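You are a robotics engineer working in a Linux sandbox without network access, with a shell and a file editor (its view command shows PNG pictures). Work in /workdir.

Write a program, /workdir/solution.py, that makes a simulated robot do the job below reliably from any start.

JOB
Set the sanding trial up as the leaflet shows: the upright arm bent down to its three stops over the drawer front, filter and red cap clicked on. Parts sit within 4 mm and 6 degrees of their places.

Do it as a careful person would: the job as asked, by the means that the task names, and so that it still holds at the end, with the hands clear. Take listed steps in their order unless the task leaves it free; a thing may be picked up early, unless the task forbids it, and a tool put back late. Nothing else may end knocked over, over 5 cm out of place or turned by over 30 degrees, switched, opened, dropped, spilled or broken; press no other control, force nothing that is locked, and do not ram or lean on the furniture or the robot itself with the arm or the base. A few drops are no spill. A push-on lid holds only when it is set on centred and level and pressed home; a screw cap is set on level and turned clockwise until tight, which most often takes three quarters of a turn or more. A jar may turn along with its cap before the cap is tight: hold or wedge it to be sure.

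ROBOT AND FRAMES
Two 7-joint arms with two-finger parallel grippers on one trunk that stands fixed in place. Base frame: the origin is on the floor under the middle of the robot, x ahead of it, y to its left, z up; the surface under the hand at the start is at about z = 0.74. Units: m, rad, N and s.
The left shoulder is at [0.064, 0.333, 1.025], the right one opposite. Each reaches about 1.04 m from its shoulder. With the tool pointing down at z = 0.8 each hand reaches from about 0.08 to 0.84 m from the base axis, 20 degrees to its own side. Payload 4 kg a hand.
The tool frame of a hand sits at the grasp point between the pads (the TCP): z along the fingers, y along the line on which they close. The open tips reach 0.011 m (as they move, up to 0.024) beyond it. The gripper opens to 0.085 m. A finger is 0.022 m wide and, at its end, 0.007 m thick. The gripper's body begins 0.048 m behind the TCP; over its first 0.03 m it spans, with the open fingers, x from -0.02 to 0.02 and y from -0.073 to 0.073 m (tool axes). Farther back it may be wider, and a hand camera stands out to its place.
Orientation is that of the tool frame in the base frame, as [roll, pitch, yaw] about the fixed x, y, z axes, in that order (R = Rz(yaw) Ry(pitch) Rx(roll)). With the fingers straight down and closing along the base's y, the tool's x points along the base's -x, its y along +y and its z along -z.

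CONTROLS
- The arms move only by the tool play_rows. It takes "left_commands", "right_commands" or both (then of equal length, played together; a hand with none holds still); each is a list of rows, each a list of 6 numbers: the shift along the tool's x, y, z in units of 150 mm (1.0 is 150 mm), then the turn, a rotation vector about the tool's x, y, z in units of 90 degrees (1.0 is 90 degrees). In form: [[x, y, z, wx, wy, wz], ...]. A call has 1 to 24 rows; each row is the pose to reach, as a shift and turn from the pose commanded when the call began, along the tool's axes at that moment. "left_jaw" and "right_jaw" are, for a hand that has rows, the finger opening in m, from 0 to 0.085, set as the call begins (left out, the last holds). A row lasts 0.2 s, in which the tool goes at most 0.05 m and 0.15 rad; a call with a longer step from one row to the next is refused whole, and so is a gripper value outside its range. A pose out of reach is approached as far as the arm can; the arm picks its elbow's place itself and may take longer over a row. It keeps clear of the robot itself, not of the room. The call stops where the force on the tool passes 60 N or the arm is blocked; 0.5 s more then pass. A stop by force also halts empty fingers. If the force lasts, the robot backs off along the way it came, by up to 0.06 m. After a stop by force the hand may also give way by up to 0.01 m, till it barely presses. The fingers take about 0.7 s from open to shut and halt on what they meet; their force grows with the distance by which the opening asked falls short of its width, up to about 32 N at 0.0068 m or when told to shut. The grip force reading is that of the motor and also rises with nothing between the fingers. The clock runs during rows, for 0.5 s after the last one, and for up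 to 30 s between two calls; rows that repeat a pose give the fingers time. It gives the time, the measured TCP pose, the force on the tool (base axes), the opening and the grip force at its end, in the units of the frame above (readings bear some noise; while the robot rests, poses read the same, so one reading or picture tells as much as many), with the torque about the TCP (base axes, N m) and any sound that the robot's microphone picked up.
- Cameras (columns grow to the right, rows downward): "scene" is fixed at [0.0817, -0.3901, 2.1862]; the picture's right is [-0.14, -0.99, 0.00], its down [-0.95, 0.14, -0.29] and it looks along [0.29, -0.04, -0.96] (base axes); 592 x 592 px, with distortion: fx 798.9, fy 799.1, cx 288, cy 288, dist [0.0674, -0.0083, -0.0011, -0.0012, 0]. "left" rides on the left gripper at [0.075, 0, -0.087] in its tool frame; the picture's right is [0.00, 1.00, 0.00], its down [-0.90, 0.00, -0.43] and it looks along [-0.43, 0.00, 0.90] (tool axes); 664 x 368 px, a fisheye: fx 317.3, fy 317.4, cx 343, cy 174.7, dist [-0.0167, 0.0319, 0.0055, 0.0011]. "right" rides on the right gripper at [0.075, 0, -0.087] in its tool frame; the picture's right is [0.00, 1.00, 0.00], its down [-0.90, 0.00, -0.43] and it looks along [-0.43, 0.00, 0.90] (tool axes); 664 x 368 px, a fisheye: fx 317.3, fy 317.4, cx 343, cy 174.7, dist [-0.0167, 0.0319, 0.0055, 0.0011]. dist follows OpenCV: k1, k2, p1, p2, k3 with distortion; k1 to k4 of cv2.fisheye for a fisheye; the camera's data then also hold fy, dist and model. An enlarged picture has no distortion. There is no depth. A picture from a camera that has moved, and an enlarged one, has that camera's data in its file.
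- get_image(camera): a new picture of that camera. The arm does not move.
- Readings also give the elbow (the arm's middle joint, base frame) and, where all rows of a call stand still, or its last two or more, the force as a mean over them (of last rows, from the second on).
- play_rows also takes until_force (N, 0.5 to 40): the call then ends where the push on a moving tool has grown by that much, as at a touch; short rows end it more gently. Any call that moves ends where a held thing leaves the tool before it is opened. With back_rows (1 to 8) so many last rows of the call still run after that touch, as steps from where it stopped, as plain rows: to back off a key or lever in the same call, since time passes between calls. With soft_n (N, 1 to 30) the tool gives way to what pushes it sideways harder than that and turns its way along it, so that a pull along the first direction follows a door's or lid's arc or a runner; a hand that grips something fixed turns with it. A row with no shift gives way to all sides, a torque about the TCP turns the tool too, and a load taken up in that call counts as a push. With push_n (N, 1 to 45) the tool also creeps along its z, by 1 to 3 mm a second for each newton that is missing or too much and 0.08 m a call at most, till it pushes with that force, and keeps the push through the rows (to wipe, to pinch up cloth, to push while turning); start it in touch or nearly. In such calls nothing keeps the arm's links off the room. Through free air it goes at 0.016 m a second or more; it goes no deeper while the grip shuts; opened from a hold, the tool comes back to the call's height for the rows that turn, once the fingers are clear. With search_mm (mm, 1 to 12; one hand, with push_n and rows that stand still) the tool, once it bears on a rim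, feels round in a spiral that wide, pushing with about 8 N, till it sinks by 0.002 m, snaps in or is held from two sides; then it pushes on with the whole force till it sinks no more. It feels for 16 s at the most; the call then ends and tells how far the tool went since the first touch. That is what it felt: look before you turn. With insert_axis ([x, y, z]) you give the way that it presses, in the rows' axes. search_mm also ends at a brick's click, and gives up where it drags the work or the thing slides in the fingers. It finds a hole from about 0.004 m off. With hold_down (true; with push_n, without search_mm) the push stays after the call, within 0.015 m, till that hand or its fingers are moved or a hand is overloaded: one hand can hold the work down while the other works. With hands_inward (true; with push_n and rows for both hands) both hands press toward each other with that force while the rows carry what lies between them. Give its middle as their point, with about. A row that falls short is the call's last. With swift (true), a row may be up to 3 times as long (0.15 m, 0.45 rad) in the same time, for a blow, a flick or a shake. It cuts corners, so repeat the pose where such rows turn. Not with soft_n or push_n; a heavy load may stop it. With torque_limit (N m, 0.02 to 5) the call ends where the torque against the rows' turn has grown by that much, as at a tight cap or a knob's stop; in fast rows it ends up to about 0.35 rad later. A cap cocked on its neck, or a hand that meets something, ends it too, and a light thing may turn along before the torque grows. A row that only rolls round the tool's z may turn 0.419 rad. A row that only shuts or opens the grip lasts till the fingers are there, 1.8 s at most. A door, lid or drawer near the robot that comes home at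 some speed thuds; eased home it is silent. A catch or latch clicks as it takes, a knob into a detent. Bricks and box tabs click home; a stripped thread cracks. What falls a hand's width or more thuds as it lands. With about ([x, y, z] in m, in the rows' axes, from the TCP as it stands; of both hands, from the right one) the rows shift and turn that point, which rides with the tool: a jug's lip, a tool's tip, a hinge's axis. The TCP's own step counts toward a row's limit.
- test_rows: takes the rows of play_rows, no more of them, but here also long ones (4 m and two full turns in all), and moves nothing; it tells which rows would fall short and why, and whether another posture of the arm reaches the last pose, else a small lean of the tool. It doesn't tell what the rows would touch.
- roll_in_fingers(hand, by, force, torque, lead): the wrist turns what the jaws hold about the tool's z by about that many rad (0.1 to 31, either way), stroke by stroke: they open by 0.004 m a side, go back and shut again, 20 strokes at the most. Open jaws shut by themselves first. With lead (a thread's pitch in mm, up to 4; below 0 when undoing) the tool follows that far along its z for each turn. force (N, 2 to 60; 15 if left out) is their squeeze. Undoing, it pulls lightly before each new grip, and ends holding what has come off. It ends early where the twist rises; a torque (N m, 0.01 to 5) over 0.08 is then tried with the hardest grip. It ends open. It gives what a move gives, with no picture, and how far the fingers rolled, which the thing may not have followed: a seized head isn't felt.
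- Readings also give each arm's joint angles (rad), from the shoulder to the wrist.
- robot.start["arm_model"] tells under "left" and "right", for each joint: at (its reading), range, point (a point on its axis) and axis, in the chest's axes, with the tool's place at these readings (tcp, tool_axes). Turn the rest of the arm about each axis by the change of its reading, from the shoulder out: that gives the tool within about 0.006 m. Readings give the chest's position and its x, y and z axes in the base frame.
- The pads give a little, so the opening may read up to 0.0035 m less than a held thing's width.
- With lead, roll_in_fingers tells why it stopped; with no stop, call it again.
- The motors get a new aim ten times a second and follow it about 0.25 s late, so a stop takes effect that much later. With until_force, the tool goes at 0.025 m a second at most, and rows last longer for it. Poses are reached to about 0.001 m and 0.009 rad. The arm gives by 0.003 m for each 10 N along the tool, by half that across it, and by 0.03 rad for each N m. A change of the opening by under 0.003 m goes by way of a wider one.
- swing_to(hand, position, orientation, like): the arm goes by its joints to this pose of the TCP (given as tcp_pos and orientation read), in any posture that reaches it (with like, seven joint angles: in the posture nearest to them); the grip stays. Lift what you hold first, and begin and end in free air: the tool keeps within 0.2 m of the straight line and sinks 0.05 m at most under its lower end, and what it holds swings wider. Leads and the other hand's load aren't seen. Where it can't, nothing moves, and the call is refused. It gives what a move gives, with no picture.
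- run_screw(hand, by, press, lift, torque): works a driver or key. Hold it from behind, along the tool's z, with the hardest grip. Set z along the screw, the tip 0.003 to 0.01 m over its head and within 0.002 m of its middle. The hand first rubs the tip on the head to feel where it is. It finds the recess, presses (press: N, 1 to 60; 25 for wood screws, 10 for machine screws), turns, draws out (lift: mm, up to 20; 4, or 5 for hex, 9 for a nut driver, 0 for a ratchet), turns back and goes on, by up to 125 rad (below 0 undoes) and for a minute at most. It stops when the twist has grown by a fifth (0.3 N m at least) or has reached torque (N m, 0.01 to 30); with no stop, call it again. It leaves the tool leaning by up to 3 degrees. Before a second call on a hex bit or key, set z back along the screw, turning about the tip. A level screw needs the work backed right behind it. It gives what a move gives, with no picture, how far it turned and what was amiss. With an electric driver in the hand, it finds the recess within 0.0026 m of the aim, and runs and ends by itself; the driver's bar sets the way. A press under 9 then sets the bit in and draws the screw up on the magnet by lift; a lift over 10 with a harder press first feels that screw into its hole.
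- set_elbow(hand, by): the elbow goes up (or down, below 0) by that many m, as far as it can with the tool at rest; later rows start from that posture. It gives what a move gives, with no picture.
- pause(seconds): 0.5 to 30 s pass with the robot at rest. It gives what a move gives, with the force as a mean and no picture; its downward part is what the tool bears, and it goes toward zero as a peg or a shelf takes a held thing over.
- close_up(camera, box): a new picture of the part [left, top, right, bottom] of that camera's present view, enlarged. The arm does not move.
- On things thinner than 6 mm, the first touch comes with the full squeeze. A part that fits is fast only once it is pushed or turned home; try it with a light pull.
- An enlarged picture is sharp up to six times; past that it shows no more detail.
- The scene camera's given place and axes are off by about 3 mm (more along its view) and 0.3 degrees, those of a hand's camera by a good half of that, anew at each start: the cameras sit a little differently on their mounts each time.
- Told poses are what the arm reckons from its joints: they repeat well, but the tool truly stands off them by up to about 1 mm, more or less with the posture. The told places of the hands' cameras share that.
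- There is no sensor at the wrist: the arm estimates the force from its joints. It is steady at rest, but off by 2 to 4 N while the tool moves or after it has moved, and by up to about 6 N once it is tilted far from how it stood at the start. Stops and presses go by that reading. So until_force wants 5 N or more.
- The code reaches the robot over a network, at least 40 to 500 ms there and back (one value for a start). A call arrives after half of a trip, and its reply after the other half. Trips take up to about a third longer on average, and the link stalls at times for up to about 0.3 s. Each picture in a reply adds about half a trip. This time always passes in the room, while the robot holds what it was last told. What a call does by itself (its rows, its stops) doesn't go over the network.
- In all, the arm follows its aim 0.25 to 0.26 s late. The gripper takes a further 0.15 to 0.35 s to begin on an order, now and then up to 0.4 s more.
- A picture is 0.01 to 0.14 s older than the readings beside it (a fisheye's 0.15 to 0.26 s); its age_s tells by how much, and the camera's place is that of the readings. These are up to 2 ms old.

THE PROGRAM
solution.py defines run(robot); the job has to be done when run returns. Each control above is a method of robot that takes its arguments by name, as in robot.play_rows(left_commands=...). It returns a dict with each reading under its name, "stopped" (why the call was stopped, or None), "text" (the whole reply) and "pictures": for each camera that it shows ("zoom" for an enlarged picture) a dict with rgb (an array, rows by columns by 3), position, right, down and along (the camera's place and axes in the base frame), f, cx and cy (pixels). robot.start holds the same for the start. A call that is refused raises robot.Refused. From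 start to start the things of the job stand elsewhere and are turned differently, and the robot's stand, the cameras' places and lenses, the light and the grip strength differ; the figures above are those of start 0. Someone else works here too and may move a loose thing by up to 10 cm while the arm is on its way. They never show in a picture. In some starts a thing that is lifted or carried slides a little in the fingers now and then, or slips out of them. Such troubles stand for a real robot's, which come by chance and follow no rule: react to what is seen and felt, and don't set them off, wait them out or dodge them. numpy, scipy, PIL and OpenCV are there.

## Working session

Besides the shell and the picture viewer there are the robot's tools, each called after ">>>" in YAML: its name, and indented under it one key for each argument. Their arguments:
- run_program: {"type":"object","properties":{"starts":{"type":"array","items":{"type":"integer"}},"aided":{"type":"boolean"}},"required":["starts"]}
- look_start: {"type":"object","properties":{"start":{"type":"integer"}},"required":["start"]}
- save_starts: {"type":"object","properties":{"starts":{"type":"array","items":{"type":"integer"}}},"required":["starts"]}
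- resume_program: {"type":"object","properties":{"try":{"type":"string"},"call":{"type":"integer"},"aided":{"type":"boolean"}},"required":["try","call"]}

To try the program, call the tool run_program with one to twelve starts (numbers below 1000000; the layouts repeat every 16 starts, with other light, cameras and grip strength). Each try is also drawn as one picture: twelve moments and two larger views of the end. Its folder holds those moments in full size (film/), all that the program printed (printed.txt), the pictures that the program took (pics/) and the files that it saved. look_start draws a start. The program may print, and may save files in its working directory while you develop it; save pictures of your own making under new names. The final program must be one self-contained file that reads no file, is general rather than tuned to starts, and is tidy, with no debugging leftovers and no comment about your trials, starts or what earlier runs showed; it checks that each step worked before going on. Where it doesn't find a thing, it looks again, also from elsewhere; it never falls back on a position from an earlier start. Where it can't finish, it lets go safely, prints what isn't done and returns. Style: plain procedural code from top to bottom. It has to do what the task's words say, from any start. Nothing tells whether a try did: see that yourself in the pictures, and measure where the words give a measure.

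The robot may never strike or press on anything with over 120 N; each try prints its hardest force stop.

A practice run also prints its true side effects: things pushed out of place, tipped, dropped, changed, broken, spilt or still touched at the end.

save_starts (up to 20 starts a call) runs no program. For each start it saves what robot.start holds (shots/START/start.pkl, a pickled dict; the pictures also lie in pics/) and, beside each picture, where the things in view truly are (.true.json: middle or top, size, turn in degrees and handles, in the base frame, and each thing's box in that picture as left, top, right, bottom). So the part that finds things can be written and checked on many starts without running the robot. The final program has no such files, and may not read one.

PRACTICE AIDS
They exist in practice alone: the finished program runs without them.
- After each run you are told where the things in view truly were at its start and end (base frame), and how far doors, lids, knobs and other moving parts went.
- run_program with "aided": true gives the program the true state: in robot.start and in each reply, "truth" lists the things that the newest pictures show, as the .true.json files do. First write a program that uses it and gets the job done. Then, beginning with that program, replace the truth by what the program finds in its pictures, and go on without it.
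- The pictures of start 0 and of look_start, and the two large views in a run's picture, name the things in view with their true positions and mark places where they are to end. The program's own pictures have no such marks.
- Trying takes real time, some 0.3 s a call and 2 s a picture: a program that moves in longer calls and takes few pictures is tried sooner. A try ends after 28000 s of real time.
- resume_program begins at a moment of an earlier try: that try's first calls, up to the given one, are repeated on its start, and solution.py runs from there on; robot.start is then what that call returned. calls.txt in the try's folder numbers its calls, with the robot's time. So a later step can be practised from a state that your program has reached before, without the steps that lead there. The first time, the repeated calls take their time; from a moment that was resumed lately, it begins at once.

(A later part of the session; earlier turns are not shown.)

```bash
cd /workdir && cat src/85_bend.py src/90_main.py src/30_world.py
```

```text
# ---------------------------------------------------------------- bending the model arm

def push_spot(joint):
    """Where to push each link toward its stop, and the surface's normal there, in the link's frame."""
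    top = PORT - Z * (KINDS["filter"].height if parts_of(KINDS["filter"], True) else PORT_LENGTH)
    return (([0.021, 0.021, LINKS[0]], X), ([0.021, 0.065, LINKS[1]], X), (top, -Z))[joint]


def push_options(joint, angles):
    """Paths on which the shut finger tips lead the link through these angles."""
    spot, normal = push_spot(joint)
    bends = [np.where(np.arange(3) == joint, angle, S.bend) for angle in angles]
    links = np.array([link_frames(bend)[joint] for bend in bends])
    spots, normals = links[:, :3, :3] @ spot + links[:, :3, 3], links[:, :3, :3] @ normal
    slants = np.arctan2(normals @ S.bed[:3, 0], normals[:, 2])
    tips = squared((0.011, 0.007, 0))
    balls = np.vstack([hand_balls(0), [0, 0, -0.23, 0.064], [0, 0, -0.29, 0.08]])
    balls = balls[balls[:, 2] < -0.015]
    options = []
    for share in (1, 0.8, 0.6, 0.4):
        for lean in np.array([0, -20, 20, -40, 40]) * DEG:
            for spin in SPINS[::3]:
                path = []
                for place, outward, slant in zip(spots, normals, slants):
                    axes = frame(axes=S.bed[:3, :3]) @ turn(Y * share * slant) @ turn(X * lean) @ spin @ tool_axes(0)
                    tip = place + outward * (apply(axes, tips) @ outward).max()
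                    path.append(shifted(axes, tip) @ frame(-Z * tip_reach(0)))
                gap = min(hand_gaps(pose, balls, sum(link_solids(bend), [])).min() for pose, bend in zip(path, bends))
                askew = (1 + np.einsum("ni,ni->n", np.array(path)[:, :3, 2], normals)).max()
                if gap > 0.006:
                    path = [shifted(path[0], normals[0] * 0.045)] + path + [shifted(path[-3], normals[-3] * 0.045)]
                    options.append(SimpleNamespace(cost=share + 3 * askew + 100 * max(0.02 - gap, 0), path=path))
    return options


def bend_joint(joint):
    """Push one joint of the model arm to its stop; the joints below it are at theirs."""
    spot, normal = push_spot(joint)
    beyond = 0.014 / np.linalg.norm(np.array(spot)[::2])
    angles = np.append(np.linspace(min(S.bend[joint], STOPS[joint] - beyond), STOPS[joint] - beyond, 9),
                       STOPS[joint] + beyond * np.array([0, 0.6, 1.5]))
    others = [part_solid(part) for part in S.parts if not (part.placed and part.kind.name == "filter")]
    choice = choose(push_options(joint, angles), hand_balls(0), fixed_solids() + others, S.hands,
                    at_first=sum(link_solids(S.bend), []))
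    if choice is None:
        raise Trouble("no hand can push the model arm")
    hand, path = choice.hand, choice.path
    travel(hand, choice.posture)
    set_jaw(hand, 0)
    felt = (glide(hand, path[1:-4], 0.005, until_force=15)["stopped"]
            or glide(hand, path[-4:-1], 0.002, until_force=7)["stopped"])
    reached = angles[np.argmin([np.linalg.norm(tool(hand)[:3, 3] - pose[:3, 3]) for pose in path[1:-1]])]
    at_stop = felt and reached >= STOPS[joint]
    S.bend[joint] = STOPS[joint] if at_stop else min(reached, STOPS[joint] - beyond)
    glide(hand, shifted(tool(hand), link_frames(S.bend)[joint][:3, :3] @ normal * 0.045), 0.02)
    if not at_stop:
        raise Trouble("a joint of the model arm was not felt at its stop")


def bend_arm():
    """Bring all three joints to their stops. If they were there before, press the head home again."""
    for joint in range(3):
        if S.bend[joint] < STOPS[joint] or joint == 2:
            bend_joint(joint)


# ---------------------------------------------------------------- the job

def get_ready():
    """Find the bed, learn how the cameras sit, and take stock of the loose parts."""
    if S.bed is None:
        find_bed()
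    shoulders = {hand: np.linalg.norm((S.arms[hand].points[0] - on_bed(NEST))[:2]) for hand in HANDS}
    order = sorted(HANDS, key=shoulders.get, reverse=True)
    for hand in order:
        park(hand)
    S.hands = [hand for hand in order if shoulders[hand] < 0.8 and calibrate(hand)]
    if not S.hands:
        raise Trouble("the holes of the bed cannot be made out")
    views = look_over(SURVEY_SPOTS)
    find_neighbours(views)
    take_stock(views)


def carry_one(kind):
    """Take one loose part of this kind a step toward its place; those that lie awry come first."""
    if missing(kind):
        search_for(kind)
    for part in sorted(parts_of(kind, False), key=lambda part: part.pose[2, 2]):
        carry = plan_way(part)
        if carry is not None:
            pick_up(part, carry)
            if carry.final:
                seat(carry.hand)
            else:
                set_down(carry.hand, carry.goals)
            return
    lose(part, "cannot be gripped where it lies")


def unplaced(names):
    """The names of those kinds of which a part is not in its place."""
    return [name for name in names if len(parts_of(KINDS[name], True)) < KINDS[name].count]


def fit_parts(names):
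    """Put the parts of these kinds in their places, in this order."""
    for _ in range(24):
        if not unplaced(names):
            return
        carry_one(KINDS[unplaced(names)[0]])
    raise Stuck("a part does not come nearer to its place")


def look_result_over(names):
    check_places([part for part in S.parts if part.kind.name in names])
    if unplaced(names):
        raise Trouble(f"a {unplaced(names)[0]} has left its place")


def fit_bed():
    """Fence, dogs and drawer front."""
    fit_parts(ON_BED)
    look_result_over(ON_BED)


def fit_head():
    """The model arm to its stops, then filter, rings and cap. These may have nudged the head, so it
    is pressed to its stop once more."""
    bend_arm()
    fit_parts(ON_HEAD)
    bend_joint(2)
    look_result_over(("filter", "cap"))


def free_hands():
    """Get the hands into free air, and put down what they hold: as it lay, else as it hangs."""
    for hand in HANDS:
        leave(hand)
        part = S.held[hand]
        if part is None:
            continue
        check_grip(hand)
        try:
            set_down(hand, stage_goals(part, [frame(axes=S.bed[:3, :3].T @ part.pose[:3, :3])]))
        except Trouble:
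            if S.held[hand] is None:
                raise
            leave(hand)
            set_down(hand, frame(Z * 0.012) @ stage_goals(part, [tool_axes(0) @ frame(axes=part.in_hand[:3, :3])]))


def persist(step, tries):
    """Repeat a step until it goes through; returns whether it did."""
    for _ in range(tries):
        try:
            free_hands()
            step()
            return True
        except (Trouble, S.robot.Refused) as trouble:
            print("Setback:", trouble)
            S.shunned.append(S.aim)
            if isinstance(trouble, Stuck):
                break
    return False


def stand_clear():
    if S.busy is not None:
        park(S.busy)


def run(robot):
    wake_up(robot)
    done = persist(get_ready, 3) and persist(fit_bed, 14) and persist(fit_head, 12)
    persist(stand_clear, 3)
    if done:
        print("The sanding trial is set up.")
    else:
        left = unplaced(ON_BED) + ["bending the arm"] * int((S.bend < STOPS).any()) + unplaced(ON_HEAD)
        print("Not done:", ", ".join(left) or "the last check")
# ---------------------------------------------------------------- what is in the way

def solid(pose, half, radius=0.0):
    """A box with these half sizes, grown by the radius in its x-y plane (so also a cylinder)."""
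    return np.concatenate([np.linalg.inv(pose)[:3].ravel(), half, [radius]])


def bed_box(x, y, z):
    low, high = np.array([x, y, z]).T
    return solid(S.bed @ frame((low + high) / 2), (high - low) / 2)


def distances(points, solids):
    """Distance from each point to each solid; the solids make the last axis."""
    solids = np.asarray(solids, np.float32)
    poses = solids[:, :12].reshape(-1, 3, 4)
    flat = points.reshape(-1, 3).astype(np.float32)
    x, y, z = (np.maximum(np.abs(flat @ poses[:, i, :3].T + poses[:, i, 3]) - solids[:, 12 + i], 0)
               for i in range(3))
    across = np.maximum(np.sqrt(x * x + y * y) - solids[:, 15], 0)
    return np.sqrt(across * across + z * z).reshape(points.shape[:-1] + (len(solids),))


def link_frames(angles):
    """Frames of the model arm's upper arm, forearm and head: at the pivot, z along the link."""
    upper = S.bed @ frame(SHOULDER) @ turn(-Y * angles[0])
    fore = upper @ frame(Z * LINKS[0]) @ turn(-Y * angles[1])
    return upper, fore, fore @ frame(Z * LINKS[1]) @ turn(-Y * angles[2]) @ frame(Y * NEST[1])


def link_solids(angles):
    """The solids of the model arm, as one list for each of its three links."""
    upper, fore, head = link_frames(angles)
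    across = turn(X * np.pi / 2)
    return ([solid(upper @ frame([0, 0.021, 0.073]), [0, 0, 0.06], 0.019),
             solid(upper @ frame([0, 0.042, LINKS[0]]) @ across, [0, 0, 0.047], 0.025)],
            [solid(fore @ frame([0, 0.065, 0.063]), [0, 0, 0.05], 0.017),
             solid(fore @ frame([0, 0.065, LINKS[1]]) @ across, [0, 0, 0.023], 0.023),
             solid(fore @ frame([0, 0.018, LINKS[1]]) @ across, [0, 0, 0.026], 0.013)],
            [solid(head @ across, [0, 0, 0.026], 0.021),
             solid(head @ frame(Z * 0.043), [0, 0, 0.032], 0.026),
             solid(head @ frame(Z * 0.087), [0.04, 0.025, 0.013]),
             solid(head @ frame([0.045, 0, 0.066]), [0.028, 0.014, 0.006]),
             solid(head @ frame(PORT - Z * PORT_LENGTH / 2), [0, 0, PORT_LENGTH / 2], 0.009),
             solid(head @ frame(POST + Z * 0.003), [0, 0, 0.003], 0.016),
             solid(head @ frame(POST - Z * POST_LENGTH / 2), [0, 0, POST_LENGTH / 2], 0.004)])


def part_solid(part):
    kind, low = part.kind, corners(part.kind)[:, 2].min()
    pose, half = part.pose @ frame(Z * (kind.height + low) / 2), (kind.height - low) / 2
    if kind.length:
        return solid(pose, [kind.length / 2, kind.width / 2, half])
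    return solid(pose, [0, 0, half], kind.width / 2)


def leaflet_solids():
    return [solid(pose @ turn(-X * 30 * DEG) @ frame([0, 0.03, 0.145]), [0.215, 0.032, 0.165]) for pose in S.leaflets]


def fixed_solids():
    """The bench and what stands on it for good. Until the bed is found, all that lies low."""
    if S.bed is None:
        return [solid(frame([1.3, 0, 0.6]), [1.1, 2, 0.58])]
    return [bed_box((-0.6, 1.6), (-0.22, 0.8), (0.6, TABLE_Z)),
            bed_box((-0.315, 0.265), (-0.13, 0.13), (0.7, BOARD_Z)),
            bed_box((-0.15, 0.15), (-0.1, 0.1), (0.7, BED_Z)),
            bed_box((0.177, 0.258), (-0.118, -0.037), (0.7, BLOCK_Z)),
            bed_box((-0.303, -0.277), (-0.08, 0.08), (0.7, BLOCK_Z)),
            bed_box((0.095, 0.149), (-0.004, 0.094), (0.7, 0.828)),
            bed_box((0.58, 1.2), (0.06, 0.5), (0.7, 0.775)),
            bed_box((0.28, 0.5), (0.32, 0.5), (0.7, 0.80)),
            bed_box((0.55, 1.4), (0.33, 0.8), (0.7, 1.03)),
            bed_box((-2, 2), (0.6, 0.9), (0, 2)),
            solid(S.rails[0], [0.023, 0.1, 0.009]), solid(S.rails[1], [0.023, 0.1, 0.009]),
            bed_box((0.448, 0.58), (0.08, 0.37), (0.7, 0.76))] + leaflet_solids()


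def scene_solids(skip=()):
    """Everything on the bench, but for the parts to skip."""
    if S.bed is None:
        return fixed_solids()
    parts = [part_solid(part) for part in S.parts if not any(part is one for one in skip)]
    return fixed_solids() + sum(link_solids(S.bend), []) + parts


def airspace_solids(skip=(), top=LOW_Z):
    """What to keep clear of in free flight: also the layer in which unseen things may lie."""
    return scene_solids(skip) + ([] if S.bed is None else [bed_box((-0.6, 1.6), (-0.22, 0.8), (0.6, top))])


def trunk_solids():
    """The robot's platform, its column and head, and the pedestals of its arms."""
    return ([solid(frame([0, 0, 0.68]), [0.165, 0.48, 0.056]), solid(frame([-0.065, 0, 1.0]), [0, 0, 0.3], 0.05),
             solid(frame([-0.05, 0, 1.5]), [0.085, 0.095, 0.13])]
            + [solid(frame(np.append(S.arms[hand].points[0, :2], 0.88)), [0, 0, 0.19], 0.065) for hand in HANDS])


def body_solids(hand, posture=None):
    """The robot's trunk, the scene camera, and the other arm in the given posture or as it stands."""
    poses, points, _ = chain(other(hand), (joints(other(hand)) if posture is None else posture)[None])
    links = [solid(frame(centre), [0, 0, radius], radius + 0.01)
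             for centre, radius in zip(arm_balls(poses, points)[0], ARM_RADII)]
    return trunk_solids() + links + [solid(poses[0] @ frame([0.01, 0, -0.09]), [0, 0, 0.13], 0.095),
                                     solid(frame(S.lenses["scene"].pose[:3, 3]), [0, 0, 0.06], 0.06)]


def hand_gaps(poses, balls, solids):
    """Least gap between the hand and each solid, for each tool pose."""
    centres = balls[:, :3] @ poses[..., :3, :3].swapaxes(-1, -2) + poses[..., None, :3, 3]
    return (distances(centres, solids) - balls[:, 3:]).min(-2)


def arm_gaps(hand, postures, solids):
    """Least gap between the arm's links and each solid; the last is from upper arm to gripper."""
    poses, points, _ = chain(hand, postures)
    centres = arm_balls(poses, points)
    gripper = poses[:, :3, 3] - 0.08 * poses[:, :3, 2]
    return np.column_stack([(distances(centres, solids) - ARM_RADII[:, None]).min(1),
                            np.linalg.norm(centres[:, :3] - gripper[:, None], axis=2).min(1) - 0.18])


def lowest(pose, balls):
    return (apply(pose, balls[:, :3])[:, 2] - balls[:, 3]).min()


def load_balls(part):
    """Points of a held part, as small spheres in the tool frame."""
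    if part is None:
        return np.zeros((0, 4))
    points = apply(part.in_hand, corners(part.kind))
    return np.column_stack([points, np.full(len(points), 0.002)])
```

```bash
cd /workdir && cat src/40_motion.py src/dev_run.py src/dev_log.py src/dev_drop.py
```

```text
# ---------------------------------------------------------------- moving

def note(reply):
    S.reading.update(reply)
    S.clicked |= any(word in reply.get("heard", "") for word in ("snap", "click"))
    return reply


def opening_of(hand):
    return S.reading[hand + "_opening"]


def glide(hand, goals, step=0.04, jaw=None, rest=0, **options):
    """Move the tool along straight lines through the goal poses."""
    start = last = tool(hand)
    poses = []
    for goal in np.reshape(goals, (-1, 4, 4)):
        size = max(np.linalg.norm(goal[:3, 3] - last[:3, 3]) / step, np.linalg.norm(turn_between(last, goal)) / 0.12)
        count = max(1, int(np.ceil(size)))
        poses += [between(last, goal, (i + 1) / count) for i in range(count)]
        last = goal
    poses += [last] * rest
    if jaw is not None:
        options[hand + "_jaw"] = float(np.clip(jaw, 0, 0.085))
    while True:
        rows = [np.append((pose[:3, 3] - start[:3, 3]) @ start[:3, :3] / 0.15,
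                          turn_between(start, pose) / (np.pi / 2)).tolist() for pose in poses[:24]]
        reply = note(S.robot.play_rows(**{hand + "_commands": rows}, **options))
        start, poses = poses[:24][-1], poses[24:]
        if reply["stopped"] or not poses:
            return reply


def set_jaw(hand, opening):
    return note(S.robot.play_rows(**{hand + "_commands": [[0] * 6], hand + "_jaw": float(opening)}))


def settle(hand, goal, step=0.04):
    """Glide to the pose through free air and take out what error is left."""
    for _ in range(3):
        if glide(hand, goal, step)["stopped"]:
            raise Trouble("the hand met something on its way")
        error = np.linalg.norm(tool(hand)[:3, 3] - goal[:3, 3])
        if error < 0.0008 and np.linalg.norm(turn_between(tool(hand), goal)) < 0.012:
            return
    if error > 0.003:
        raise Trouble("the hand did not reach its pose")


JOINT_WEIGHTS = np.array([1.0, 1.0, 0.7, 0.8, 0.6, 0.7, 0.5])


def laden_balls(hand):
    return np.vstack([hand_balls(opening_of(hand)), load_balls(S.held[hand])])


def free_gaps(hand, postures, solids):
    """Least gap between the whole arm, with what it holds, and each solid."""
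    gaps = arm_gaps(hand, postures, solids)
    gaps[:, :-1] = np.minimum(gaps[:, :-1], hand_gaps(chain(hand, postures)[0], laden_balls(hand), solids))
    return gaps


def waypoints(hand, ends, spread):
    """Random postures round the line between the two ends. With a load most of them are low: over
    the middle of the bench, or leaning past the foot of the model arm."""
    shares = np.repeat([0, 0, 0.25, 0.5, 0.5, 0.75, 1, 1], 24 if S.held[hand] is None else 64)[:, None]
    seeds = ends[0] + shares * (ends[1] - ends[0]) + spread * S.random.normal(size=(len(shares), 7))
    goals, balls = chain(hand, seeds)[0], laden_balls(hand)
    for i, goal in enumerate(goals):
        if S.held[hand] is None or i % 4 == 0:
            goal[:3, 3] += [*S.random.normal(0, 0.11, 2), S.random.uniform(0, 0.6) ** 2]
            continue
        if i % 4 == 1:
            along = np.clip(in_bed(goal[:3, 3])[0], -0.25, 0.3)
            goal[:3, 3] = on_bed([along, 0, 0] + S.random.uniform([-0.08, -0.07, 0], [0.08, 0.1, 0]))
        else:
            goal[:] = turn(S.bed[:3, 0] * S.random.uniform(0.1, 0.7)) @ turn(Z * S.random.normal(0, 0.5)) @ goal
            goal[:3, 3] = on_bed(SHOULDER + S.random.uniform([-0.1, -0.13, 0], [0.1, -0.04, 0]))
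        goal[2, 3] += CARRY_Z + 0.08 * S.random.uniform() ** 3 - lowest(goal, balls)
    return np.vstack([follow(hand, seeds, goals, 5)[0], S.parked[hand]])


def exposure(poses):
    """A weight for carrying a part in these tool poses: the higher it is, and the nearer to the
    table's edge or to the nook behind the model arm, the worse it would be to lose it."""
    x, y, z = in_bed(poses[:, :3, 3]).T
    scatter = 0.35 * np.maximum(z - TABLE_Z, 0.05)
    to_edge = np.maximum(np.minimum(x - TABLE_CORNER[0], y - TABLE_CORNER[1]), 0)
    left = -0.12 if S.bend.any() else 0.07
    to_nook = np.hypot(x - np.clip(x, left, 0.16), np.minimum(y - 0.05, 0))
    return 17 * scatter + 25 * np.exp(-to_edge / scatter) + (7 if S.bend.any() else 3) * np.exp(-to_nook / scatter)


def step_costs(hand, nodes, solids, margin):
    """The cost of going straight from one posture to another; zero where that is plainly blocked."""
    first, second = np.triu_indices(len(nodes), 1)
    lengths = np.linalg.norm((nodes[first] - nodes[second]) * JOINT_WEIGHTS, axis=1) + 0.3
    weights = np.zeros(len(first))
    core = np.array([(0, 0, 0.01, 0.01), (0.075, 0, -0.104, 0.028), (0, 0, -0.108, 0.047), (0, 0, -0.195, 0.05),
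                     (0, 0, -0.29, 0.064)])
    for share in (0.5, 0.3, 0.7, 0.1, 0.9):
        poses = chain(hand, nodes[first] + share * (nodes[second] - nodes[first]))[0]
        weights += 1 if S.held[hand] is None else exposure(poses)
        free = hand_gaps(poses, core, solids).min(1) > np.where(first < 2, 0, margin)
        first, second, lengths, weights = first[free], second[free], lengths[free], weights[free]
    costs = np.zeros((len(nodes), len(nodes)))
    costs[first, second] = lengths * weights
    return costs + costs.T


def find_route(hand, goal, solids, margin):
    """Postures from the present one to the goal, joined by clear straight lines in joint space."""
    ends = np.array([joints(hand), goal])
    end_gaps = free_gaps(hand, ends, solids)

    def clear(nodes, first, second):
        sweep = np.abs(nodes[first] - nodes[second]) @ [0.8, 0.8, 0.6, 0.6, 0.35, 0.35, 0.12]
        shares = np.linspace(0, 1, int(sweep / 0.025) + 3)[:, None]
        needed = margin
        for node, away in ((first, shares * sweep), (second, (1 - shares) * sweep)):
            if node < 2:
                needed = np.minimum(needed, end_gaps[node] - 0.002 + 0.08 * away)
        return (free_gaps(hand, nodes[first] + shares * (nodes[second] - nodes[first]), solids) > needed).all()

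    if (S.held[hand] is None or exposure(chain(hand, np.linspace(*ends, 9))[0]).mean() < 3) and clear(ends, 0, 1):
        return ends
    for spread in (0.0, 0.25, 0.6):
        nodes = waypoints(hand, ends, spread)
        roomy = (limit_room(hand, nodes) > 0.05) & (nodes[:, 3] > 0.4)
        nodes = np.vstack([ends, nodes[roomy & (free_gaps(hand, nodes, solids).min(1) > margin)]])
        costs, checked = step_costs(hand, nodes, solids, margin), set()
        for _ in range(600):
            before = dijkstra(costs, indices=1, return_predecessors=True)[1]
            if before[0] < 0:
                break
            route = [0]
            while route[-1] != 1:
                route.append(before[route[-1]])
            for edge in zip(route, route[1:]):
                if edge not in checked and not clear(nodes, *edge):
                    costs[edge] = costs[edge[::-1]] = 0
                    break
                checked.add(edge)
            else:
                return nodes[route]
    return None


def swing(hand, start, goal):
    """Go straight in joint space, in pieces short enough for the tool to stay near its chord."""
    poses = chain(hand, np.linspace(start, goal, 9))[0]
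    places = poses[:, :3, 3]
    bow = np.linalg.norm(places - np.linspace(places[0], places[-1], 9), axis=1).max()
    if bow > 0.1 or places[:, 2].min() < min(places[0, 2], places[-1, 2]) - 0.025:
        swing(hand, start, (start + goal) / 2)
        swing(hand, (start + goal) / 2, goal)
        return
    try:
        reply = note(S.robot.swing_to(hand=hand, position=places[-1].tolist(), like=goal.tolist(),
                                      orientation=Rotation.from_matrix(poses[-1, :3, :3]).as_euler("xyz").tolist()))
    except S.robot.Refused:
        reply = glide(hand, poses[1:], 0.03)
    if reply["stopped"] or np.linalg.norm(tool(hand)[:3, 3] - places[-1]) > 0.01:
        raise Trouble(f"a swing fell short ({reply['stopped']})")


def travel(hand, goal):
    """Bring the arm to this posture through free air, with the other arm out of the way."""
    if S.busy not in (None, hand):
        park(S.busy)
    S.busy, S.aim, load = hand, chain(hand, goal[None])[0][0], S.held[hand]
    for margin in (0.025, 0.012):
        solids = airspace_solids([load], LOW_Z if load is None else LOW_Z - margin) + body_solids(hand)
        route = find_route(hand, goal, solids, margin)
        if route is not None:
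            for posture in route[1:]:
                swing(hand, joints(hand), posture)
            return
    raise Trouble("there is no clear way for the arm")


def parking_posture(hand):
    """A posture with the hand high up and to its own side."""
    side = np.sign(S.arms[hand].points[0, 1])
    goals = np.array([shifted(tool_axes(side * 55 * DEG), [0.22, side * 0.58, 1.24])])
    _, postures, swivel = postures_for(hand, goals)
    return postures[np.argmin(np.abs(swivel) + np.abs(postures[:, [2, 4, 6]]).sum(1))]


def park(hand):
    if np.abs(joints(hand) - S.parked[hand])[[1, 3, 5]].max() > 0.1 or S.busy == hand:
        S.busy = None
        travel(hand, S.parked[hand])
    S.busy = None


def crowding(gaps, least=0.0015):
    """The cost of passing near solids, which make the last axis."""
    return np.where(gaps.min(-1) > least, 3 * (np.clip(1 - gaps / 0.007, 0, 1) ** 2).sum(-1), np.inf)


def shunning(poses):
    """The cost of setting about a thing from where that has been tried in vain."""
    return sum(2.5 * ((np.linalg.norm(poses[:, :3, 3] - old[:3, 3], axis=1) < 0.04)
                      & (np.linalg.norm(poses[:, :3, :3] - old[:3, :3], axis=(1, 2)) < 0.6)) for old in S.shunned)


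def choose(options, balls, solids, hands, least=0.0015, at_first=()):
    """Pick the cheapest option that an arm can carry out. An option has a cost and a path of tool
    poses, which is entered from free air and then followed along straight lines; further solids
    may count at its first pose only. Returns the option with its hand, its first posture and its
    whole cost filled in, or None."""
    if not options:
        return None
    paths = np.array([option.path for option in options])
    gaps = hand_gaps(paths, balls, solids + trunk_solids())
    costs = np.array([option.cost for option in options]) + crowding(gaps.min(1), least) + shunning(paths[:, 0])
    fit = np.flatnonzero(np.isfinite(costs) & (gaps[:, [0, -1]].min((1, 2)) > 0.01))
    fit = fit[np.argsort(costs[fit])]
    best = None
    for first in range(0, len(fit), 48):
        batch = fit[first:first + 48]
        if best is not None and costs[batch[0]] > best.total - 1.0:
            break
        for hand in hands:
            found = cheapest_posture(hand, paths[batch], costs[batch], solids, at_first)
            if found is not None and (best is None or found[0] < best.total):
                best = SimpleNamespace(**vars(options[batch[found[1]]]), hand=hand, total=found[0], posture=found[2])
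    return best


def cheapest_posture(hand, paths, costs, solids, at_first):
    index, postures, swivel = postures_for(hand, paths[:, 0])
    if not len(index):
        return None
    tracks, sound = [postures], np.ones(len(index), bool)
    for step in range(1, paths.shape[1]):
        postures, reached = follow(hand, postures, paths[index, step], 3)
        sound &= reached & (np.abs(postures - tracks[-1]).max(1) < 0.6)
        tracks.append(postures)
    tracks = np.stack(tracks, 1)
    room = limit_room(hand, tracks).min(1)
    totals = (costs[index] + 0.45 * np.linalg.norm((tracks[:, 0] - joints(hand)) * JOINT_WEIGHTS, axis=1)
              + 0.7 * swivel ** 2 + 5 * np.maximum(0.35 - room, 0) + 3 * np.maximum(0.7 - tracks[:, :, 3].min(1), 0)
              + 1.0 * (S.busy not in (None, hand)) + np.clip(1.2 - 3 * tracks[:, :, 5].min(1), 0, 1.5))
    order = np.flatnonzero(sound & (room > 0.08) & (tracks[:, :, 3].min(1) > 0.25))
    order = order[np.argsort(totals[order])]
    around = solids + body_solids(hand, S.parked[other(hand)])
    best = None
    for first in range(0, len(order), 60):
        batch = order[first:first + 60]
        if best is not None and totals[batch[0]] > best[0]:
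            break
        gaps = arm_gaps(hand, tracks[batch].reshape(-1, 7), around).reshape(len(batch), -1).min(1)
        if at_first:
            gaps = np.minimum(gaps, arm_gaps(hand, tracks[batch, 0], at_first).min(1))
        worth = np.where(gaps > 0.008, totals[batch] + 30 * np.maximum(0.04 - gaps, 0), np.inf)
        pick = np.argmin(worth)
        if np.isfinite(worth[pick]) and (best is None or worth[pick] < best[0]):
            best = worth[pick], index[batch[pick]], tracks[batch[pick], 0]
    return best


def dump(name):
    d={k:v for k,v in vars(S).items() if k not in('robot','sightings','reading','lenses')}
    d['parts']=[(p.kind.name,p.pose,p.placed) for p in S.parts]; d['held']=dict.fromkeys(HANDS); d['truth']=TRUTH
    d['lenses']={k:SimpleNamespace(**{**vars(v),'rgb':np.broadcast_to(np.uint8(0),v.rgb.shape[:2]+(1,)),'maps':{}}) for k,v in S.lenses.items()}
    pickle.dump(d,open(name,'wb'))
def mm(v): return (np.asarray(v)*1e3).round(1)
def wrap(name,before=None,after=None):
    f=globals()[name]
    def g(*a,**k):
        if before: before(*a,**k)
        r=f(*a,**k)
        if after: after(r,*a,**k)
        return r
    globals()[name]=g
GL=[]
NAMES={'dog':'bench dog','fence':'back fence','drawer front':'primed drawer front','ring':'ring weight','cap':'keeper cap','filter':'dust filter'}
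def truth_of(kind,pose):
    c=apply(pose,Z*(0 if kind.name in('dog','fence') else kind.height/2))
    ts=[t for t in vars(S.robot).get('truth',[]) if t['name']==NAMES[kind.name]]
    if not ts: return None
    t=min(ts,key=lambda t:np.linalg.norm(t['centre']-c)); return t['centre']-c,t['tilt']-np.degrees(np.arccos(np.clip(pose[2,2],-1,1)))
_sup=support; SUP=[]
def support(*a): SUP.append(_sup(*a)); return SUP[-1]
def _gl(r,hand,kind,pose,*a):
    T=tool(hand); c=Z*kind.height/2; p=pose if r is None else r; t=truth_of(kind,p)
    log('  GLANCE' if S.held[hand] is None else '  HOLD',kind.name,'NONE' if r is None else '','tool',mm((apply(p,c)-apply(pose,c))@T[:3,:3]),'rot',np.degrees(pose[:3,:3]@turn_between(pose,p)@T[:3,:3]).round(1),'sup far %.2f near %.2f'%tuple(SUP[-3:-1]),
        *(['err',mm(t[0]@T[:3,:3]),'tilt %.0f'%t[1]] if t else []))
    GL.append((S.robot.n,hand,kind.name,pose,p,T,S.reading[hand+'_opening'])); pickle.dump(GL,open('glances.pkl','wb'))
wrap('glance',after=_gl)
wrap('best_fit',after=lambda r,views,kind,place,*a:log('FIT',kind.name,len(views),in_bed(place),'->',in_bed(apply(r[0],Z*kind.height/2)),(r[0][:3,2]@S.bed[:3,:3]).round(2),'score %.2f lead %.2f'%r[1:]))
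_tl=lambda p:np.degrees(np.arccos(np.clip(-p[2,2],-1,1)))
wrap('pick_up',before=lambda part,c:log('PICK',part.kind.name,in_bed(middle(part)),c.hand,'final' if c.final else 'stage','%.0f>%.0f'%(_tl(c.pick.path[2]),_tl(c.put.path[2])),'tip',mm(apply(np.linalg.inv(c.grip.in_hand),Z*tip_reach(c.grip.width))),'w',mm(c.grip.width)))
wrap('feel_to',after=lambda r,*a,**k:log('  FEEL short',mm(r)))
wrap('bring',after=lambda r,*a:log('  BRING to',in_bed(r[0][:3,3]),'q',joints(a[0]).round(2)))
wrap('insert',after=lambda r,h,k,home:log('  INSERT',k.name,r,'off',mm((tool(h)[:3,3]-home[:3,3])@S.bed[:3,:3]),'clicked',S.clicked))
wrap('seen_in_place',after=lambda r,h,p:log('  SEEN',p.kind.name,r))
wrap('check_places',before=lambda p:(log('CHECK',[x.kind.name for x in p])))
wrap('search_for',before=lambda k:(log('SEARCH',k.name)))
wrap('find_route',after=lambda r,h,*a:S.held[h] is not None and r is not None and log('  ROUTE',len(r),'top %.2f'%chain(h,r)[0][:,2,3].max(),'front %.2f'%in_bed(chain(h,r)[0][:,:3,3])[:,1].min()))
wrap('bend_joint',before=lambda j:(log('BEND',j),dump(f'ck_{S.robot.n}.pkl')))
wrap('carry_one',before=lambda k:(log('CARRY',k.name),dump(f'ck_{S.robot.n}.pkl')))
wrap('get_ready',after=lambda r:(log('READY',S.hands,{k.name:missing(k) for k in KINDS.values() if missing(k)}),dump('state.pkl')))
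def print(*a): log('PRINT',*a)
_run=run
def run(robot):
    try: _run(Spy(robot))
    except Exception: log(traceback.format_exc())
    log('END')
def _risk(h,r):
    tot=0
    for a,b in zip(r,r[1:]):
        x,y,z=in_bed(chain(h,np.linspace(a,b,21))[0][:,:3,3]).T
        p=np.minimum(np.exp(-np.minimum(x+.405,y+.2)/(.35*(z-.74))),1)
        tot+=p.mean()*(np.linalg.norm((a-b)*JOINT_WEIGHTS)+.3)
    return tot
wrap('find_route',after=lambda r,h,*a:S.held[h] is not None and r is not None and log('  RISK %.2f'%_risk(h,r),S.held[h].kind.name,'%d:%.0fs'%(len(r),time.process_time()-_tr[0])),before=lambda *a:_tr.__setitem__(0,time.process_time()))
_tr=[0]
import time, pickle, traceback
_log = open("log.txt", "w")
_t0 = time.time()
np.set_printoptions(precision=4, suppress=True, linewidth=200)
def log(*a):
    _log.write(" ".join([f"[{time.time()-_t0:5.0f}|{S.reading['clock'] if hasattr(S,'reading') else 0:5.0f}]", *map(str,a)])+"\n"); _log.flush()
TRUTH = {}
LIMIT = 1700
class Spy:
    def __init__(self, robot):
        self.robot, self.start, self.Refused, self.n = robot, robot.start, robot.Refused, 0
        self.keep(robot.start)
    def keep(self, r):
        for t in r.get("truth") or []:
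            TRUTH[(t["name"], tuple(t["centre"]))] = t
    def __getattr__(self, name):
        def call(**k):
            t = time.time()
            self.n += 1
            if hasattr(S,'reading') and S.reading['clock']>LIMIT: raise RuntimeError('time limit')
            try:
                r = getattr(self.robot, name)(**k)
            except self.Refused as e:
                self.n -= 1; log(f"#{self.n}", name, "REFUSED", e, k if name=='swing_to' else ''); raise
            self.keep(r)
            if r.get("truth") is not None: self.truth = r["truth"]
            h = k.get("hand") or k.get("camera") or ("left" if "left_commands" in k else "right")
            extra = ""
            if name == "swing_to":
                extra = f"{np.round(k['position'],3)} q {np.round(k['like'],2)} dq {np.abs(np.array(r[h+'_joint angles'])-k['like']).max():.2f}"
            if name == "play_rows":
                extra = f"n{len(k[h+'_commands'])} { {a:b for a,b in k.items() if 'commands' not in a and a!='insert_axis'} } at {in_bed(np.array(r[h+'_tcp_pos'])) if getattr(S,'bed',None) is not None else ''} F {r[h+'_force']} open {r[h+'_opening']} grip {r[h+'_finger_force']}"
            std = ("left_", "right_", "clock", "chest", "truth", "pictures", "text", "stopped", "arm_model", "left joints", "right joints", "taken")
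            odd = {a: b for a, b in r.items() if not a.startswith(std) and 'times;' not in a}
            log(f"#{self.n}", name, h, extra, (r.get("stopped") or "")[:70], odd or "", f"{time.time()-t:.1f}s")
            return r
        return call
LIMIT = 3200
DR = SimpleNamespace(rng=None, inside=False, n={}, P=0.6)
_sw = swing
def swing(hand, start, goal):
    part = S.held[hand]
    if part is None or DR.inside: return _sw(hand, start, goal)
    if DR.rng is None: DR.rng = np.random.default_rng(int(S.reading['clock']*1000))
    DR.inside = True
    try:
        if getattr(part,'doomed',None) is None: part.doomed = DR.rng.random() < DR.P*(0.5 if part.kind.name=='dog' else 1) and DR.n.get(part.kind.name,0) < 1
        if not (part.doomed and DR.rng.random() < 0.75): return _sw(hand, start, goal)
        DR.n[part.kind.name] = 1
        mid = start + DR.rng.uniform(0.1, 0.9)*(goal-start)
        _sw(hand, start, mid)
        way = mid + np.linspace(0,1,4)[1:,None]*(goal-mid)*min(1,0.25/np.abs(goal-mid).max())
        log('DROP', part.kind.name, in_bed(tool(hand)[:3,3]))
        glide(hand, chain(hand, way)[0], 0.04, jaw=opening_of(hand)+0.012, rest=3)
        set_jaw(hand, max(S.pinched-0.008,0))
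        raise Trouble('test drop')
    finally:
        DR.inside = False
```

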